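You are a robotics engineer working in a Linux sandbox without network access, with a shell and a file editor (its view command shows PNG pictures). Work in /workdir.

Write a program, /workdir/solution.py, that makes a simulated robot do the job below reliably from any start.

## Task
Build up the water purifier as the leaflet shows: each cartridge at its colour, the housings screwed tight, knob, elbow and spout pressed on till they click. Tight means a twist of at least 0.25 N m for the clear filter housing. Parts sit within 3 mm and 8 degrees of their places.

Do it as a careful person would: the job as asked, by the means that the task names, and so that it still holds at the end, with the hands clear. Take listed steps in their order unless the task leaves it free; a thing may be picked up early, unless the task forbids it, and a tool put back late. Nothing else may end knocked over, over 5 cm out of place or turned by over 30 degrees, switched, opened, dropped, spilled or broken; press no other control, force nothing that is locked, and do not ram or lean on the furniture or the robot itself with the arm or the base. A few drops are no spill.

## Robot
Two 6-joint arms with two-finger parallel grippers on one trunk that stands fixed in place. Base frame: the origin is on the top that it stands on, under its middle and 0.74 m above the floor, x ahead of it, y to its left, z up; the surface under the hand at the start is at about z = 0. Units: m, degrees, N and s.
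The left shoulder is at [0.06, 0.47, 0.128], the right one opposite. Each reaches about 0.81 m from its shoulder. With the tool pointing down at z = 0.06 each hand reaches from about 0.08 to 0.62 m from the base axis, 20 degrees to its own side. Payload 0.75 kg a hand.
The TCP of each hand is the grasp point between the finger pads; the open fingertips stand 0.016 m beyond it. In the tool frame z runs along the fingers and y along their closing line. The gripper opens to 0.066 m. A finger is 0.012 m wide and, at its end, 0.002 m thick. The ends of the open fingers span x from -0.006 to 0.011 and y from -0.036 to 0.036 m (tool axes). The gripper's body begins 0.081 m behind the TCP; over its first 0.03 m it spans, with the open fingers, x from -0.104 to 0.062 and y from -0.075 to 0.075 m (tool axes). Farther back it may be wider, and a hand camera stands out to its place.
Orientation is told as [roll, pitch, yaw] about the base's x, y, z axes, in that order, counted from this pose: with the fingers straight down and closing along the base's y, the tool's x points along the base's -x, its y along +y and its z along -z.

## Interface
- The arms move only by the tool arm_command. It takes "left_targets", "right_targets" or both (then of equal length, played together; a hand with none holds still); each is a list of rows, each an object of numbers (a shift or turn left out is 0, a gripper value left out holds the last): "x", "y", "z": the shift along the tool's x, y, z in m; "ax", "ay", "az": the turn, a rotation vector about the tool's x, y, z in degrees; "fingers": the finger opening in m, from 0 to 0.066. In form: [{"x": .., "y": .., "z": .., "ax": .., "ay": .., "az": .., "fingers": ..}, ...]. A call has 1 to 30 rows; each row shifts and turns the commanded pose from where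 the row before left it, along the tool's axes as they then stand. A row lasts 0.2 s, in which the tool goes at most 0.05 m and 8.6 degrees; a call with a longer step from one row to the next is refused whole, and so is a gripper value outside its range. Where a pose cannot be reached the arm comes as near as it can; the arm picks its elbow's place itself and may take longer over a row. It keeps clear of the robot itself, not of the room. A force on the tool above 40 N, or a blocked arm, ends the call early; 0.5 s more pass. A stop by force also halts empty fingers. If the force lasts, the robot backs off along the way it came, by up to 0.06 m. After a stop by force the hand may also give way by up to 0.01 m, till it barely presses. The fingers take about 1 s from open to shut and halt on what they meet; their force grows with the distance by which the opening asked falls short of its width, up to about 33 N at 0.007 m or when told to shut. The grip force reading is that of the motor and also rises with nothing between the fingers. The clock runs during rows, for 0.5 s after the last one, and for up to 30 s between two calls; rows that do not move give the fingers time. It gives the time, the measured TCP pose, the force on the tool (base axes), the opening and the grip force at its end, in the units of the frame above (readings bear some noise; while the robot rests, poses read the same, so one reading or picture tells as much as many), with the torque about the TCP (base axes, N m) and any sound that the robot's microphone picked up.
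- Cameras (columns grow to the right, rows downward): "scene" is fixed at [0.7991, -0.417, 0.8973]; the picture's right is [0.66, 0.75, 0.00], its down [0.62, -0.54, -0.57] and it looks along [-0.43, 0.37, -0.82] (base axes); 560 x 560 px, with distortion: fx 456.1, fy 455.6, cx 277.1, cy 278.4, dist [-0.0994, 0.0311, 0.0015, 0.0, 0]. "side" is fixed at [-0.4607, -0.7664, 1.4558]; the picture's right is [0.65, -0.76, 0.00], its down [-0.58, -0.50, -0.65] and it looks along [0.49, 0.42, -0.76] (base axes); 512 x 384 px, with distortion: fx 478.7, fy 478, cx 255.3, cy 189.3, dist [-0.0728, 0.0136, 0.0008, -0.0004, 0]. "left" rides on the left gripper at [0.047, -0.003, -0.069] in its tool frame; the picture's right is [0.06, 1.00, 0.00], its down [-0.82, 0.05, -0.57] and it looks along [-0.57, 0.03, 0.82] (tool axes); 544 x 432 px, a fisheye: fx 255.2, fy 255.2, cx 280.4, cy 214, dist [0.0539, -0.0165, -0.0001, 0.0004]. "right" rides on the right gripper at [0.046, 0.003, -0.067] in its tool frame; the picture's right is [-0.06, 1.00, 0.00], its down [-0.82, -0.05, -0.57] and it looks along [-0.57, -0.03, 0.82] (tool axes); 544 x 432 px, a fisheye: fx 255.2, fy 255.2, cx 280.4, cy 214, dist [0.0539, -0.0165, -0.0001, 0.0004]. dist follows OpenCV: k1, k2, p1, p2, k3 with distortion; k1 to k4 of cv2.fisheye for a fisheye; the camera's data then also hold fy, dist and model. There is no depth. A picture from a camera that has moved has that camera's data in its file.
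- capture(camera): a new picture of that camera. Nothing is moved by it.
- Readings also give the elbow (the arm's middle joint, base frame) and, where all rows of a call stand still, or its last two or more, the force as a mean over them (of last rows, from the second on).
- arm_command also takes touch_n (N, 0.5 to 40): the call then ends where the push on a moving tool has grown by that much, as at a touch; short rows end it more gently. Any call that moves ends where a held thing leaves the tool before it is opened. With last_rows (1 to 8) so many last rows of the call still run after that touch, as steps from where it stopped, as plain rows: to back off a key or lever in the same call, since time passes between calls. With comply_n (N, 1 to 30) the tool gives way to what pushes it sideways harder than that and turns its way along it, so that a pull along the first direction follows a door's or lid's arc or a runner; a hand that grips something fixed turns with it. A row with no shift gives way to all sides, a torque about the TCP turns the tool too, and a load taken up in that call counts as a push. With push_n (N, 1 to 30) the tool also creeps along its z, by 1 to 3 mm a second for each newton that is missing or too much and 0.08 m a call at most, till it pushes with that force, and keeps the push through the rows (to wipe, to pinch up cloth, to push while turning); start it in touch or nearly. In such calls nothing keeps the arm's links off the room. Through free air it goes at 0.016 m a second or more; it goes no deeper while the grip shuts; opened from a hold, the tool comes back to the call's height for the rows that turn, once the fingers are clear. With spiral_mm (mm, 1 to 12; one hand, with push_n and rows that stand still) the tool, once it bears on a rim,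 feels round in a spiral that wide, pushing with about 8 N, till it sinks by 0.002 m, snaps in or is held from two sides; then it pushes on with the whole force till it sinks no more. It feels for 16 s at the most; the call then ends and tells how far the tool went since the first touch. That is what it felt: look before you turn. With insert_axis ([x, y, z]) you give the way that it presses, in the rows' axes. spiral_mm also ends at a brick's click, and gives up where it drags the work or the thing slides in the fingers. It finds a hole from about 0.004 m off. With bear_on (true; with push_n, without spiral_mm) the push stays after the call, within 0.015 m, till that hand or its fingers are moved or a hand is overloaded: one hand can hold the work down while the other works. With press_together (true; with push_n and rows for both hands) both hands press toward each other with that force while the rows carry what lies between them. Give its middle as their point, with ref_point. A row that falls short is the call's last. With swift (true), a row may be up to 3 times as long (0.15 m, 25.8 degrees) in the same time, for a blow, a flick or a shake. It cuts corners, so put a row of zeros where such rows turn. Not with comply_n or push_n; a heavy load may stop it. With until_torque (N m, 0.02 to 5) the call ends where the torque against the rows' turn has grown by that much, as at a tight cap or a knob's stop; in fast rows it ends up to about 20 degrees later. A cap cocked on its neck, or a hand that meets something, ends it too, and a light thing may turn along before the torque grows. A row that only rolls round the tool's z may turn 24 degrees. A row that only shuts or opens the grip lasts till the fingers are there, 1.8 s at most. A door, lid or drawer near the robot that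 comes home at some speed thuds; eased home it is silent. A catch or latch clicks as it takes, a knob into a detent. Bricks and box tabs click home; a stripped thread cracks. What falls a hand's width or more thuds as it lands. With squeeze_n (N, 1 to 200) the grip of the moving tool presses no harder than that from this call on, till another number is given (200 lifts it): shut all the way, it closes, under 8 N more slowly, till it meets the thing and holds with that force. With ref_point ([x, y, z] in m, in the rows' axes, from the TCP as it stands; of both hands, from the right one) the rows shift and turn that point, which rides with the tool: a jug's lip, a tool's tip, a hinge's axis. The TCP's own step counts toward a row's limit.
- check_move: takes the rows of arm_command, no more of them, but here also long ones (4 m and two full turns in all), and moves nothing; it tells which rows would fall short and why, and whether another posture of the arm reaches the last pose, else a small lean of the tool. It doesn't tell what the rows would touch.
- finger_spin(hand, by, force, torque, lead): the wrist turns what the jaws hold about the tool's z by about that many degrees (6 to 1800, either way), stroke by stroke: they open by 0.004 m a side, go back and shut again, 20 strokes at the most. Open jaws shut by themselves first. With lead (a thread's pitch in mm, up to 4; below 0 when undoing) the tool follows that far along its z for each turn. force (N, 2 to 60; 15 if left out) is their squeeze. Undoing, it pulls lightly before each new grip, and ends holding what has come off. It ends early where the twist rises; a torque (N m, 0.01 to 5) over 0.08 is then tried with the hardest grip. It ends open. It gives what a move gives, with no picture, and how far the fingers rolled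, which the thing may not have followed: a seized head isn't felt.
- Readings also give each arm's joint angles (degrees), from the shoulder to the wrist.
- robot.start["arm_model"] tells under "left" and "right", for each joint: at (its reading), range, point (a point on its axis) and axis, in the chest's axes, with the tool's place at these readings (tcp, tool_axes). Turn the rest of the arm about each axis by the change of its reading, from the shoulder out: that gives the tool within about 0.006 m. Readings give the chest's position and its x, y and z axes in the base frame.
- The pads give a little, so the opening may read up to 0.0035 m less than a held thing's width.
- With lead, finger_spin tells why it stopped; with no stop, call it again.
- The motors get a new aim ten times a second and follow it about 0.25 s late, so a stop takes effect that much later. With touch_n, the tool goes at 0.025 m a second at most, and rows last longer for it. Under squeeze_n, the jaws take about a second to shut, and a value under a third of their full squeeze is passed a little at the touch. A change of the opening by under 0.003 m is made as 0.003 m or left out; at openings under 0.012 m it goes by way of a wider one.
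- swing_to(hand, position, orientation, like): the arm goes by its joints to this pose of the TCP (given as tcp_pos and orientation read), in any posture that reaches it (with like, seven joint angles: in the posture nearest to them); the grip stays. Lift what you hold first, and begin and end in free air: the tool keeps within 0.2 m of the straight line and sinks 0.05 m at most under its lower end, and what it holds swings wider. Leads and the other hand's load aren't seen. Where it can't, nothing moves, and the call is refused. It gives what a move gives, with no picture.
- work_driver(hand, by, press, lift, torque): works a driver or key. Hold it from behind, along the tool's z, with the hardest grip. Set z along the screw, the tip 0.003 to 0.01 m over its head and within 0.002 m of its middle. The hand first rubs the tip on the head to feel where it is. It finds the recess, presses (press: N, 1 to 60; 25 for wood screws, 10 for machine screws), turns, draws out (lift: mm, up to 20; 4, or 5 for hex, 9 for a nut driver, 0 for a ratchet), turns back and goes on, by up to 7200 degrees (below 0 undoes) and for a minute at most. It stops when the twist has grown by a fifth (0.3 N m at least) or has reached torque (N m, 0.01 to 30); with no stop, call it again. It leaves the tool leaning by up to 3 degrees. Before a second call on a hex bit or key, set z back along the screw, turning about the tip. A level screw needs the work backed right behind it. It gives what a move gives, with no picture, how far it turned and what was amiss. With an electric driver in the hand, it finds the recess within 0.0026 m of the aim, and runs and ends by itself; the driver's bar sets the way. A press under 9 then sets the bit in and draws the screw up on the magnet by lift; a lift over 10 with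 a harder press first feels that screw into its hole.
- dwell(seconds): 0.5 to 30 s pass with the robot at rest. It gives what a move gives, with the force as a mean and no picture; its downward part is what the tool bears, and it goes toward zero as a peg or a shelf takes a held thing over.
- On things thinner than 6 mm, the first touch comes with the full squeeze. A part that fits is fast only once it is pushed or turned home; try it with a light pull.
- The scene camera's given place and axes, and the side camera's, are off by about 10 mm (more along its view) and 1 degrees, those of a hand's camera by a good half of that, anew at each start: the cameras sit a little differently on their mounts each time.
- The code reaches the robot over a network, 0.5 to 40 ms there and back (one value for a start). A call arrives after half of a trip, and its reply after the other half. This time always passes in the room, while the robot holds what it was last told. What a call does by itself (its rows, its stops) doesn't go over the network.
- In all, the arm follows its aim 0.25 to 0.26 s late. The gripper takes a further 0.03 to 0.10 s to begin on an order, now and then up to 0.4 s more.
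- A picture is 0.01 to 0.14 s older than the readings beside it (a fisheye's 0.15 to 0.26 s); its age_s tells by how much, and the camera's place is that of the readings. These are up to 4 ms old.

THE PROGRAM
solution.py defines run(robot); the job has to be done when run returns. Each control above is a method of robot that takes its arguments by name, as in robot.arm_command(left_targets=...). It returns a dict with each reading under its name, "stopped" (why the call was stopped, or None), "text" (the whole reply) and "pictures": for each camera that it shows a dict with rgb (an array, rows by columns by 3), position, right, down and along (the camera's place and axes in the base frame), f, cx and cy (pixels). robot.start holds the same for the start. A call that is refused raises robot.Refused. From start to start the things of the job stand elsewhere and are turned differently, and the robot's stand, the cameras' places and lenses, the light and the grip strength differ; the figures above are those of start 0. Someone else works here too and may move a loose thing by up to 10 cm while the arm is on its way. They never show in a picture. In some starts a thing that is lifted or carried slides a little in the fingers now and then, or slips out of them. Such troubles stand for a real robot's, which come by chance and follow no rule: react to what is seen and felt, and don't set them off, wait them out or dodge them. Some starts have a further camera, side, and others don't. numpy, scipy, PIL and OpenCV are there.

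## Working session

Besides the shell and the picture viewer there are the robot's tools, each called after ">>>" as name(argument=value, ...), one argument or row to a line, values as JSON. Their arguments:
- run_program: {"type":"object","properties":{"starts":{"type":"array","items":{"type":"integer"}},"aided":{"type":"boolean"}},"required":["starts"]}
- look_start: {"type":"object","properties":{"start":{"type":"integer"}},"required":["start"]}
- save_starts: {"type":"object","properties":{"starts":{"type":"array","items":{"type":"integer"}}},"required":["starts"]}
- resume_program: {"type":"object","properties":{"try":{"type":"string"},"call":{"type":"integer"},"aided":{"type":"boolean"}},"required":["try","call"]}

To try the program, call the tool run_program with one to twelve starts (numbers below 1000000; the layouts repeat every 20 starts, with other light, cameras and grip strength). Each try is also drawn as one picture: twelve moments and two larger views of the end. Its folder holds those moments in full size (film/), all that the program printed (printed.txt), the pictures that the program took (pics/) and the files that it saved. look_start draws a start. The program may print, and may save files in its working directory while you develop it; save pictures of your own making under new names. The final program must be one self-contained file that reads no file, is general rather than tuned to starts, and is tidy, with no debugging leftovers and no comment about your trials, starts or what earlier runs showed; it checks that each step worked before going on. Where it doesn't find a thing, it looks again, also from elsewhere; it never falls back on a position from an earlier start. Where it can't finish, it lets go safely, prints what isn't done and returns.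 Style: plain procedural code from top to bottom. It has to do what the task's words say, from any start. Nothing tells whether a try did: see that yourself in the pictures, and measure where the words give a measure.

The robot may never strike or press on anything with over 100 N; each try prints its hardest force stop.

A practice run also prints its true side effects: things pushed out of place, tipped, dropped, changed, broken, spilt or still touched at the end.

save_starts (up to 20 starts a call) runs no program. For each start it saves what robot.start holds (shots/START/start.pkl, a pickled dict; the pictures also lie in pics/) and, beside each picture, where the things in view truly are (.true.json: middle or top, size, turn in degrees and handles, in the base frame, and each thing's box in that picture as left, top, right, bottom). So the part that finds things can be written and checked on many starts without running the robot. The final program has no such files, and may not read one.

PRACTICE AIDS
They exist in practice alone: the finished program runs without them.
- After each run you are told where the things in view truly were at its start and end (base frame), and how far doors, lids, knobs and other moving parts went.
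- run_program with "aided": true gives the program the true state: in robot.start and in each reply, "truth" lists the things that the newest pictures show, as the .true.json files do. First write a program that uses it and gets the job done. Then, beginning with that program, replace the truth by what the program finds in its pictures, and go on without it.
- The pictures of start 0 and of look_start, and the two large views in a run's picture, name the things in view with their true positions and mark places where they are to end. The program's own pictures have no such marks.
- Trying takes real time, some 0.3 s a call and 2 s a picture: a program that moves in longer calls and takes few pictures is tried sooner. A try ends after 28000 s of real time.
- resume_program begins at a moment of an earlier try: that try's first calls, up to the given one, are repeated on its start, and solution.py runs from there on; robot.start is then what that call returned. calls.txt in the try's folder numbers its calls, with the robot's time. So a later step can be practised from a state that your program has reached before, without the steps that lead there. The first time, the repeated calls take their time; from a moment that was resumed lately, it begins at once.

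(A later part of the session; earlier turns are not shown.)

```bash
cd /workdir && wc -l src/*.py && cat src/h_job.py
```

```text
   316 src/a_arm.py
   119 src/b_shapes.py
   342 src/c_eye.py
   203 src/d_find.py
    42 src/dev0.py
   121 src/dev1.py
   332 src/e_room.py
    10 src/exp_head.py
   171 src/f_plan.py
   166 src/g_base.py
   556 src/h_job.py
  2378 total


# ---------------------------------------------------------------- picking up and putting down

SPOTS = np.vstack([np.zeros(3), circle(0.0022, 7)[[0, 3, 1, 4, 2, 5]], circle(0.0038, 6, 30, 330)])

# How freely a held thing is fitted to a picture, and how far off (pixels) its edges are sought.
LEEWAY, RING_LEEWAY = ([0.002, 0.0007, 0.002, 1, 3, 1], (13, 8, 5, 3, 2)), ([0.002, 0.001, 0.002, 5, 5, 3], (13, 8, 5, 3, 2))
END_ON_LEEWAY = ([0.0004, 0.0005, 0.001, 0.7, 1.2, 1], (4, 3, 2))


def pick(thing, leg):
    hand, grasp, kind = leg["hand"], leg["grasp"], thing["kind"]
    give_way_to(hand)
    grip(opening_for(grasp), hand)
    hover = max(0.035, extent(thing)[1] - carry(leg["before"], grasp["point"])[2] + 0.025)
    travel(hand, shifted(leg["before"] @ grasp["pose"], hover * UP))
    found = fit(kind, leg["before"], [look(hand)], [0.002, 0.002, 0.0007, 1, 1, 2], (6, 4, 2, 2), all_but(thing))
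    if found["share"] < 0.55 * thing["share"]:
        raise Trouble("it is no longer where it was seen")
    goal = found["pose"] @ grasp["pose"]
    glide({hand: shifted(goal, (hover - 0.012) * UP)})
    settle(hand, shifted(goal, (hover - 0.012) * UP), tolerance=0.0015, tries=2)
    world["bumps"].append(carry(goal, finger_points(round(finger_gap(hand), 3))[:36]))
    glide({hand: goal}, 0.008)
    if tool(hand)[2, 3] - goal[2, 3] < 0.007:
        settle(hand, goal, tolerance=0.001, tries=3)
    if tool(hand)[2, 3] - goal[2, 3] > 0.003:
        raise Trouble("something is in the fingers' way")
    if kind == "ring" and not thing["racked"]:
        glide({hand: shifted(goal, -0.003 * UP)})
    in_hand = invert(tool(hand)) @ found["pose"]
    grip(0, hand)
    if "rough" in grasp:
        grasp["width"] = max(finger_gap(hand) + 0.0015, 0.005)
    closing, point = in_hand[:3, :3] @ grasp["pose"][:3, 1], carry(in_hand, grasp["point"])
    squaring = unit(np.cross(closing, [0, 1, 0])) * angle_between(closing, np.array([0, 1, 0]))
    world["held"][hand] = {"kind": kind, "grasp": grasp, "resting": True, "failures": thing["failures"],
                           "in_hand": nudged(in_hand, np.array([0, -point[1], 0, *squaring]), point)}
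    forget(thing)
    check_hold(hand)
    world["bumps"].pop()
    rise(hand, 0.03)
    world["held"][hand].update(resting=False, failures=min(thing["failures"], DOUBTFUL - 1))
    world["heard"].clear()
    duck_out(hand)


def still_held(hand):
    return finger_gap(hand) > 0.45 * world["held"][hand]["grasp"]["width"]


def check_hold(hand):
    if not still_held(hand) or not -0.0045 < finger_gap(hand) - world["held"][hand]["grasp"]["width"] < 0.0025:
        raise Trouble("it is not between the fingers as it should be")


def load_of(hand):
    load = world["held"][hand]
    return {"kind": load["kind"], "pose": tool(hand) @ load["in_hand"], "merit": 1.0, "failures": load["failures"]}


def refit_load(hand, view, bumped):
    """Sees how the held thing sits in the fingers now. It may have slid down, or swivelled where it was bumped.

    Where it does not show there, it is sought farther before and behind the middle of the pads. The spout shows too
    little for that while it is seen end on."""
    load, pose, others = load_of(hand), tool(hand), all_but(None)
    kind, grasped = load["kind"], carry(load["pose"], world["held"][hand]["grasp"]["point"])
    end_on = kind == "spout" and load["pose"][:3, 2] @ pose[:3, 2] < -0.9
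    spread, reaches = END_ON_LEEWAY if end_on else RING_LEEWAY if kind == "ring" else LEEWAY
    near = [np.array([0, 0, -slide, 0, 0, 0]) for slide in ([0] if kind == "ring" else [0, 0.005, 0.01])]
    near += [np.array([0, 0, 0, *swivel * pose[:3, 1]]) for swivel in (-5, 5, -10, 10) if bumped]
    far = [np.array([*aside * pose[:3, 0] - slide * UP, 0, 0, 0]) for aside in (-0.004, 0.004, -0.008, 0.008) for slide in (0, 0.005)]
    for changes, least in [(near, 0.5)] if end_on else [(near, 0.5), (far, 0.65)]:
        found = [fit(kind, nudged(load["pose"], change, grasped), [view], spread, reaches, others, pose[:3, :3]) for change in changes]
        doubt = np.minimum(np.arange(len(found)), 1) * (0.15 if end_on and not bumped else 0.07)
        best = found[int(np.argmax([result["support"] / (result["shown"] + 3) for result in found] - doubt))]
        if best["share"] > least and best["support"] > 9:
            world["held"][hand]["in_hand"] = invert(pose) @ best["pose"]
            return


def foot_of(hand):
    """The held thing's origin, in the tool's frame."""
    return world["held"][hand]["in_hand"][:3, 3]


def line_up(leg, bumped=False):
    """Brings the held thing to just above its place, as the best view of the base shows that. Gives the tool's goal."""
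    hand, load, place = leg["hand"], world["held"][leg["hand"]], leg["after"]
    sightings = []
    travel(hand, shifted(place @ invert(load["in_hand"]), (leg["entry"] + 0.022) * UP))
    for number in range(4):
        view = look(hand)
        check_hold(hand)
        refit_load(hand, view, bumped and number == 0)
        if "seat" in leg:
            sightings.append(refit_base(view, solids_of([load_of(hand)])))
            place = max(reversed(sightings), key=lambda found: min(found["support"], 60))["pose"] @ leg["seat"]
        goal = place @ invert(load["in_hand"])
        above = shifted(goal, (leg["entry"] + 0.005) * UP)
        missing = length(carry(above, foot_of(hand)) - carry(tool(hand), foot_of(hand)))
        if missing > 0.003:
            glide({hand: above}, 0.008)
        settle(hand, above, foot_of(hand))
        if missing < 0.003 or "seat" not in leg:
            break
    return goal


def height_over(hand, goal):
    return (carry(tool(hand), foot_of(hand)) - carry(goal, foot_of(hand)))[2]


def sinks_to(hand, goal, height, pace=0.004):
    """Lowers the held thing to this height over its goal. Tells whether it came along."""
    glide({hand: shifted(goal, height * UP)}, pace)
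    check_hold(hand)
    return height_over(hand, goal) < height + 0.0055


def feel_down(hand, goal, wanted):
    """Lowers the held thing in short steps, till it is under the wanted height or meets something. Gives its height."""
    height = height_over(hand, goal)
    for step in range(12):
        settle(hand, shifted(goal, (height - 0.0035) * UP), foot_of(hand), tries=1)
        before, height = height, height_over(hand, goal)
        if height < wanted or (step and before - height < 0.001):
            break
    return height


def find_opening(hand, goal, entry, count):
    """Feels for the opening at several spots around the goal. Gives the goal under the spot where the thing went in, or None."""
    rim = entry + 0.002
    for aside in SPOTS[:count]:
        aim = shifted(goal, about_z(bearing(goal[:, 1]) - 90) @ aside)
        settle(hand, shifted(aim, (rim + 0.003) * UP), foot_of(hand), 0.0005)
        height = feel_down(hand, aim, entry - 0.0065)
        check_hold(hand)
        if height < entry - 0.0065:
            return aim
        rim = max(height, entry - 0.002)
        settle(hand, shifted(tool(hand), (rim + 0.004 - height) * UP), foot_of(hand), 0.001, 2)
    return None


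def lower(leg):
    """Lowers the held thing into its place. Gives the tool's goal."""
    hand, entry = leg["hand"], leg["entry"]
    for number, count in enumerate((7, len(SPOTS), len(SPOTS))):
        goal = line_up(leg, number > 0)
        way_in = find_opening(hand, goal, entry, count) if entry > 0.012 else goal
        if way_in is not None and entry > 0.03:
            if sinks_to(hand, way_in, 0.007, 0.012):
                settle(hand, shifted(goal, 0.007 * UP), foot_of(hand))
            way_in = goal if height_over(hand, goal) < 0.0125 else None
        if way_in is not None and sinks_to(hand, way_in, -0.001):
            world["held"][hand]["resting"] = True
            return way_in
        glide({hand: shifted(goal, (entry + 0.022) * UP)}, 0.008)
    raise Trouble("it does not go into its place")


def release(hand):
    """Opens the fingers and lifts them clear. Gives the thing as it should now lie."""
    thing, opening = load_of(hand), max(opening_for(world["held"][hand]["grasp"]) - 0.003, finger_gap(hand) + 0.007)
    del world["held"][hand]
    world["things"].append(thing)
    relax(hand)
    grip(opening, hand)
    rise(hand, max(0.03, extent(thing)[1] + 0.015 - carry(tool(hand), hand_points(hand))[:, 2].min()))
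    return thing


def put_aside(hand):
    """Sets the held thing down on a bare spot, tilted as it is."""
    load, group = load_of(hand), obstacles()
    foot = np.append(centre_of(load)[:2], min(extent(load)[0], carry(tool(hand), hand_points(hand))[:, 2].min()))
    goals = [pose @ shifted(tool(hand), -foot) for spot in free_spots(group) for pose in turns_of(frame(spot + 0.002 * UP))]
    cost, number = easiest(hand, goals, finger_gap(hand) + 0.012, 0.03, group)
    if not np.isfinite(cost):
        raise Trouble("there is no room to put it down")
    travel(hand, shifted(goals[number], 0.03 * UP))
    glide({hand: goals[number]}, 0.006)


def let_go(hand):
    """Leaves the hand empty and clear, whatever state it is in."""
    load = world["held"].get(hand)
    with contextlib.suppress(Trouble):
        if load and not load["resting"] and still_held(hand):
            rise(hand, 0.02)
            put_aside(hand)
    with contextlib.suppress(Trouble):
        if load:
            dropped = not load["resting"] and not still_held(hand)
            thing = release(hand)
            if dropped:
                thing["pose"] = shifted(thing["pose"], (floors_under(centre_of(thing))[-1] - extent(thing)[0]) * UP)
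        else:
            relax(hand)
            if world["reply"][hand + "_finger_force"] > 10 and finger_gap(hand) > 0.002:
                grip(finger_gap(hand) + 0.012, hand)
            rise(hand, 0.04)


def fetch(thing, seats, entry):
    """Picks a thing up, so held that it can go to one of the seats; on the way it may be put down and taken anew."""
    for _ in range(4):
        thing["failures"] = thing.get("failures", 0) + 1
        leg = plan(thing, {"poses": [world["base"] @ seat for seat in seats], "entry": entry, "on_base": True})
        pick(thing, leg)
        if leg["final"]:
            return leg
        if leg["after"] is None:
            put_aside(leg["hand"])
        else:
            lower(leg)
        release(leg["hand"]).update(failures=thing["failures"] - 1, merit=2.0)
        thing = locate(thing["kind"])
    raise Trouble("it cannot be taken the right way round")


# ---------------------------------------------------------------- fitting the parts

PITCH, THREAD, TIGHT = 0.003, 0.010, 0.42    # of a housing: pitch and length of its thread, and the twist at which it is left
STROKE, RUN_DOWN = 300, 750                  # degrees: one turn of the wrist, and how far a housing is turned fast
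LANDMARKS = (("housing", "blue"), ("knob", "black"))    # fitted parts that help to see where the base is
PUSHES, PUSHING_GAP = (7, 13, 18, 24, 30, 35), 0.006
ASTRIDE, ASTRIDE_GAP = tipped(LOOSE_LEAN) @ fan((0, 0, 0.05), 0.009, [-2], ALONG_X, rolls=[180])[0]["pose"], 0.026
OUTLET_PINCHES, OUTLET_GAP = fan((0, -0.021, 0.028), 0.0126, range(-45, 46, 15), ALONG_X, depth=0.011), 0.05

# How far over its seat a part comes to rest before it is pressed or screwed home, how long its way in is,
# and how many of the pushes it gets while it is held.
OFFERS = {"ring": (0, 0.018, 0), "stopper": (0.0055, 0.004, 2), "housing": (THREAD, 0.097, 1), "knob": (0.001, 0.013, 1),
          "elbow": (0.001, 0.013, 0), "spout": (0.001, 0.013, 2), **dict.fromkeys(CARTRIDGES, (0, 0.0135, 0))}


def set_ring(ring, seat):
    """The ring is offered aslant, hooked behind the boss, drawn toward the fingers and let fall."""
    wall = np.array([0, -RING_RADIUS, 0])
    offer = frame(wall + [0, 0.003, BOSS_TOP + 0.0055 - seat[2, 3]], spin([-10, 0, 0])) @ frame(-wall)
    leg = fetch(ring, [pose @ offer for pose in turns_of(seat)], OFFERS["ring"][1])
    hand, goal = leg["hand"], line_up(leg)
    glide({hand: goal}, 0.004)
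    settle(hand, goal, foot_of(hand), tries=2)
    world["held"][hand]["resting"] = True
    glide({hand: shifted(goal, -0.005 * leg["after"][:3, 1] * [1, 1, 0])}, 0.002)
    return hand, release(hand)


def clicked():
    return world["begun"] in SNAPS and any(word in sound for sound in world["heard"] for word in ("snap", "click"))


def press(hand, goal, point, forces, enough=lambda force, height: False):
    """Pushes down ever harder and steers against a drift aside, till it clicks, that is enough or nothing bears the push."""
    aim = goal
    for force in forces:
        bear_down(hand, aim, point, force)
        off = carry(tool(hand), point) - carry(goal, point)
        aim = shifted(aim, -0.6 * off * [1, 1, 0])
        if clicked() or enough(force, off[2]) or off[2] < -0.012:
            return


def set_part(thing, seat):
    """Sets a part into its place and, if it is held on its axis, presses it as far as the fingers' hold is good for."""
    kind = thing["kind"]
    height, entry, pushes = OFFERS[kind]
    offer = shifted(seat, height * UP)
    yaws = range(0, 360, 15) if kind in ROUND else (0, -12, 12, -24, 24) if kind == "elbow" else [0]
    leg = fetch(thing, [offer @ flat_pose(0, 0, yaw) for yaw in yaws], entry)
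    hand, goal = leg["hand"], lower(leg)
    if not leg["grasp"]["point"][:2].any():
        press(hand, goal, foot_of(hand), PUSHES[:pushes])
    thing = release(hand)
    thing["turned"] = 0
    return hand, thing


def turn_in(seat, thing):
    """By how many degrees a thing is turned from how it is to sit."""
    return bearing((invert(world["base"] @ seat) @ thing["pose"])[:, 0])


def square_up(elbow, seat):
    """Turns the elbow to the front while it is still loose: the fingers close lightly on its outlet, till it shows right."""
    hand, lead = nearest_hand(centre_of(elbow)), 0
    for number in range(4):
        pinches = [seat @ flat_pose(0, 0, lead) @ grasp["pose"] for grasp in OUTLET_PINCHES]
        cost, choice = easiest(hand, [world["base"] @ pinch for pinch in pinches], OUTLET_GAP, 0.03, obstacles(elbow))
        if not np.isfinite(cost):
            raise Trouble("no hand reaches its outlet")
        give_way_to(hand)
        grip(OUTLET_GAP, hand)
        travel(hand, shifted(world["base"] @ pinches[choice], 0.035 * UP))
        goal = refit_base(look(hand), solids_of([elbow]))["pose"] @ pinches[choice]
        glide({hand: goal}, 0.008)
        settle(hand, goal)
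        grip(0.012, hand)
        grip(OUTLET_GAP, hand)
        rise(hand, 0.035)
        elbow["pose"] = world["base"] @ seat
        if not (examine(elbow) and sits_in("elbow", elbow["pose"], world["base"] @ seat, OFFERS["elbow"][0])):
            raise Trouble("it has left its port")
        if abs(turn_in(seat, elbow)) < 3 + 0.7 * number:
            return
        lead = np.clip(lead - 0.7 * turn_in(seat, elbow), -10, 10)
    raise Trouble("it does not turn to the front")


def push_home(thing, seat):
    """Pushes on a part's top with the fingertips, as upright as may be."""
    kind, tips = thing["kind"], np.array([0.004, 0, FINGERTIP])
    top = carry(world["base"] @ seat, [0, 0, 2 * middle_of(kind)[2]])
    hand, options = nearest_hand(top), []
    for tilt in (0, 10, 20, 30):
        poses = [frame(top - axes @ tips, axes) for roll in range(-150, 151, 15) for axes in [leaning(hand, top, tilt, roll)]]
        cost, number = easiest(hand, poses, PUSHING_GAP, 0.03, obstacles(thing))
        options.append((cost + tilt / 20, poses[number]))
    cost, goal = min(options, key=lambda option: option[0])
    if not np.isfinite(cost):
        raise Trouble("no hand reaches it from above")
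    give_way_to(hand)
    grip(PUSHING_GAP, hand)
    travel(hand, shifted(goal, 0.02 * UP))
    glide({hand: shifted(goal, 0.01 * UP)})
    settle(hand, shifted(goal, 0.01 * UP), tips, 0.001, 3)
    glide({hand: goal}, 0.004)
    press(hand, goal, tips, PUSHES, lambda force, height: height < (0.0015 if kind == "stopper" and force > 20 else -0.007))
    relax(hand)
    rise(hand, 0.035)
    return hand


def push_spout(spout, seat):
    """The loose spout leans toward its neck, and does not click so. The hand comes down astride the neck till the palm
    lies on it, grips the tube, rights it and pushes."""
    hand, foot = nearest_hand(centre_of(spout)), invert(ASTRIDE)[:3, 3]
    give_way_to(hand)
    grip(ASTRIDE_GAP, hand)
    travel(hand, shifted(world["base"] @ seat @ ASTRIDE, 0.105 * UP))
    place = refit_base(look(hand), solids_of([spout]))["pose"] @ seat
    goal = place @ ASTRIDE
    glide({hand: shifted(goal, 0.01 * UP)}, 0.012)
    settle(hand, shifted(goal, 0.01 * UP))
    glide({hand: goal}, 0.004)
    bear_down(hand, goal, foot, PUSHES[0])
    grip(0, hand)
    if abs(finger_gap(hand) - 0.008) > 0.003:
        raise Trouble("the fingers have missed its tube")
    goal = place @ tipped(0.5 - LOOSE_LEAN) @ invert(place) @ tool(hand)
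    glide({hand: goal}, 0.003)
    settle(hand, goal)
    press(hand, goal, foot, PUSHES)
    relax(hand)
    grip(ASTRIDE_GAP, hand)
    rise(hand, 0.105)
    return hand


def twist(hand, rate):
    """One stroke of the wrist that follows the thread. Tells whether the housing is tight."""
    for _ in range(STROKE // (25 * rate)):
        if command({hand: [{"az": rate, "z": 1.2 * PITCH * rate / 360}] * 25}, until_torque=0.3)["stopped"]:
            return any(command({hand: [{"az": 1.0}]})[hand + "_wrist_torque"][2] > TIGHT for _ in range(14))
    return False


def thread_holds(hand):
    """Pulls lightly at the gripped housing. If it comes along, it is set onto its thread anew."""
    pose = tool(hand)
    bear_down(hand, pose, np.zeros(3), -9)
    if tool(hand)[2, 3] - pose[2, 3] < 0.003:
        return True
    glide({hand: shifted(pose, 0.016 * UP)}, 0.004)
    settle(hand, shifted(pose, 0.016 * UP))
    glide({hand: shifted(pose, 0.004 * UP)}, 0.004)
    bear_down(hand, pose, np.zeros(3), PUSHES[0])
    return False


def screw_tight(housing, seat):
    """Turns a housing down from above, stroke by stroke, slowly toward the end, till the wrist feels it tight."""
    hand = nearest_hand(centre_of(housing))
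    housing.setdefault("turned", RUN_DOWN)
    give_way_to(hand)
    grip(WIDE_OPEN, hand)
    for stroke in range(9):
        point = carry(world["base"] @ seat, [0, 0, 0.096 + max(0, THREAD - PITCH * housing["turned"] / 360)])
        if stroke == 0:
            travel(hand, frame(point + 0.042 * UP, leaning(hand, point, 0, STROKE / 2)))
            axis = (refit_base(look(hand), solids_of([housing]))["pose"] @ seat)[:2, 3]
        start = frame([*axis, point[2]], leaning(hand, point, 0, STROKE / 2))
        if stroke == 0:
            settle(hand, shifted(start, 0.04 * UP), tolerance=0.0015, tries=2)
            glide({hand: start}, 0.008)
        else:
            swing(hand, joints_for(hand, start))
        settle(hand, start, tolerance=0.001, tries=3)
        grip(0, hand)
        if abs(finger_gap(hand) - 0.055) > 0.004:
            raise Trouble("the fingers have missed the housing")
        first = joints(hand)[5]
        tight = twist(hand, 6 if housing["turned"] < RUN_DOWN else 2)
        housing["turned"] += wrap(joints(hand)[5] - first - STROKE / 2) + STROKE / 2
        swing(hand, joints(hand))
        world["threaded"] = world["threaded"] or thread_holds(hand)
        housing["turned"] *= world["threaded"]
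        relax(hand)
        grip(WIDE_OPEN, hand)
        if tight and world["threaded"]:
            rise(hand, 0.05)
            return hand
    raise Trouble("the housing does not get tight")


def sits_in(kind, pose, seat, higher):
    """Whether a part sits in its seat. One that may rest higher, not yet home, may lean more, and the elbow be turned."""
    off, middle = invert(seat) @ pose, (0.015 if higher and kind == "spout" else middle_of(kind)[2]) * UP
    shift = carry(off, middle) - middle
    lean, turn = angle_between(off[:3, 2], UP), 0 if kind in ROUND else abs(bearing(off[:, 0]))
    if higher:
        return length(shift - np.clip(shift[2], 0, higher) * UP) < 0.0045 and lean < 11 and turn < (36 if kind == "elbow" else 6)
    return length(shift) < 0.003 and np.hypot(lean, turn) < 7.5


def confirm(hand, thing, seat, higher=0.0):
    """Looks whether a part sits in its seat: first from where the hand is, in doubt from two more sides."""
    kind, view, expected = thing["kind"], look(hand), flat_pose(0, 0, turn_in(seat, thing), higher)
    thing["pose"] = world["base"] @ seat @ expected
    place = refit_base(view, solids_of([thing]))["pose"] @ seat
    found = fit_turned(kind, place @ expected, [view], [0.002, 0.002, 0.003, 3, 3, 5], (8, 5, 3, 2), all_but(thing))
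    if found["share"] > LEAST_SHARE.get(kind, 0.6) and sits_in(kind, found["pose"], place, higher):
        return True
    return examine(thing) and sits_in(kind, thing["pose"], world["base"] @ seat, higher)


def is_fast():
    """A part that has clicked home or caught its thread is not to be lifted again: the base would come along."""
    return clicked() or world["threaded"]


def try_to_fit(kind, seat):
    """One try, which goes on from how things lie. Gives the part, and whether it shows right in the end."""
    known, height = [thing for thing in world["things"] if thing["kind"] == kind], OFFERS[kind][0]
    thing = min(known, key=lambda thing: length(centre_of(thing) - (world["base"] @ seat)[:3, 3])) if is_fast() else locate(kind)
    hand = nearest_hand(centre_of(thing))
    if not is_fast() and not sits_in(kind, thing["pose"], world["base"] @ seat, height):
        hand, thing = (set_ring if kind == "ring" else set_part)(thing, seat)
        if kind in SNAPS and not clicked() and not confirm(hand, thing, seat, height):
            raise Trouble("it does not stand in its place")
    if kind == "elbow" and not clicked():
        square_up(thing, seat)
    if kind in ("stopper", *SNAPS) and not clicked():
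        hand = (push_spout if kind == "spout" else push_home)(thing, seat)
    if kind == "housing":
        hand = screw_tight(thing, seat)
    if kind in SNAPS and not clicked():
        raise Trouble("it did not click")
    return thing, confirm(hand, thing, seat)


def build_on(name, kind, seat):
    """Fits one part. Tells whether it sits right; one that is fast is left as it sits."""
    world.update(begun=kind, searches=0, heard=[], bumps=[], threaded=False)
    for _ in range(ATTEMPTS):
        try:
            thing, right = try_to_fit(kind, seat)
            if not right and not is_fast():
                raise Trouble("it does not sit right")
            forget(thing)
            world["wanted"][kind] -= 1
            world["fitted"] += [(*carry(seat, ends), radius, tint if (kind, tint) in LANDMARKS else None)
                                for *ends, radius, tint in (FLAT_RING if kind == "ring" else SHAPES[kind])]
            return right
        except Trouble as trouble:
            print(f"{name}: {trouble}")
            for hand in HANDS:
                if np.abs(joints(hand) - parking(hand)).max() > 3:
                    let_go(hand)
            with contextlib.suppress(Trouble):
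                seek_base()
    raise Trouble("it could not be fitted")


# ---------------------------------------------------------------- the job

ATTEMPTS = 7


def steps(colours):
    """The leaflet's steps: name, kind of part and its seat on the base."""
    def on_bosses(name, kinds, height):
        return [(f"{name} {number + 1}", kind, frame([*boss, height])) for number, (kind, boss) in enumerate(zip(kinds, BOSSES))]

    return (on_bosses("sealing ring", ["ring"] * 3, 0.0322) + on_bosses("cartridge", colours, 0.0445)
            + on_bosses("stopper", ["stopper"] * 3, 0.1213) + on_bosses("housing", ["housing"] * 3, 0.034)
            + [("knob", "knob", frame([*STEM, 0.034])), ("elbow", "elbow", frame([*INLET, PLUG_SEAT])),
               ("spout", "spout", frame([*OUTLET, PLUG_SEAT]))])


def begin(robot):
    world.clear()
    world.update(robot=robot, reply=robot.start, calibration={hand: np.zeros(len(CALIBRATION_SPREAD)) for hand in HANDS},
                 heard=[], held={}, things=[], fitted=[], decoys=[], begun=None,
                 clutter=np.zeros((0, 3)), bumps=[],
                 base=flat_pose(0.35, 0, 0), leaflet=(0.5, 0),
                 wanted={**dict.fromkeys(POSTURES, 1), "ring": 3, "stopper": 3, "housing": 3})
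    world["mount"] = {hand: mount_of(hand, robot.start["pictures"][hand]) for hand in HANDS}
    world["aim"] = {hand: joints(hand) for hand in HANDS}
    for hand in sorted(HANDS, key=lambda hand: -abs(tool(hand)[1, 3])):
        swing(hand, aloft(hand, joints(hand), CRUISE + 0.03))
        swing(hand, parking(hand))


def prepare():
    """Finds the base, calibrates the arms on it, brings it within reach and finds the parts. Gives the labels' colours."""
    for _ in range(3):
        world.update(sightings=[], stands=[])
        try:
            world["base"], views = find_base_anywhere()
            world["leaflet"] = find_leaflet(views)
            calibrate_on_base(10)
            world["leaflet"] = find_leaflet(views)
            search(views)
            bring_base()
            views = calibrate_on_base(4) + survey(0)
            search(views[8:])
            colours = read_labels(views)
            if colours:
                return colours
        except Trouble as trouble:
            print("getting ready:", trouble)
    raise Trouble("the base could not be set up")


def run(robot):
    to_do, amiss = steps(CARTRIDGES), []
    try:
        begin(robot)
        to_do = steps(prepare())
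        while to_do:
            if not build_on(*to_do[0]):
                amiss.append(to_do[0][0] + " (fast, but it does not show straight)")
            to_do.pop(0)
    except Trouble as trouble:
        print("Stopped:", trouble)
    for hand in HANDS:
        with contextlib.suppress(Trouble):
            park(hand)
    amiss += [name for name, _, _ in to_do]
    print("Not done: " + ", ".join(amiss) if amiss else "The purifier is built up.")
```

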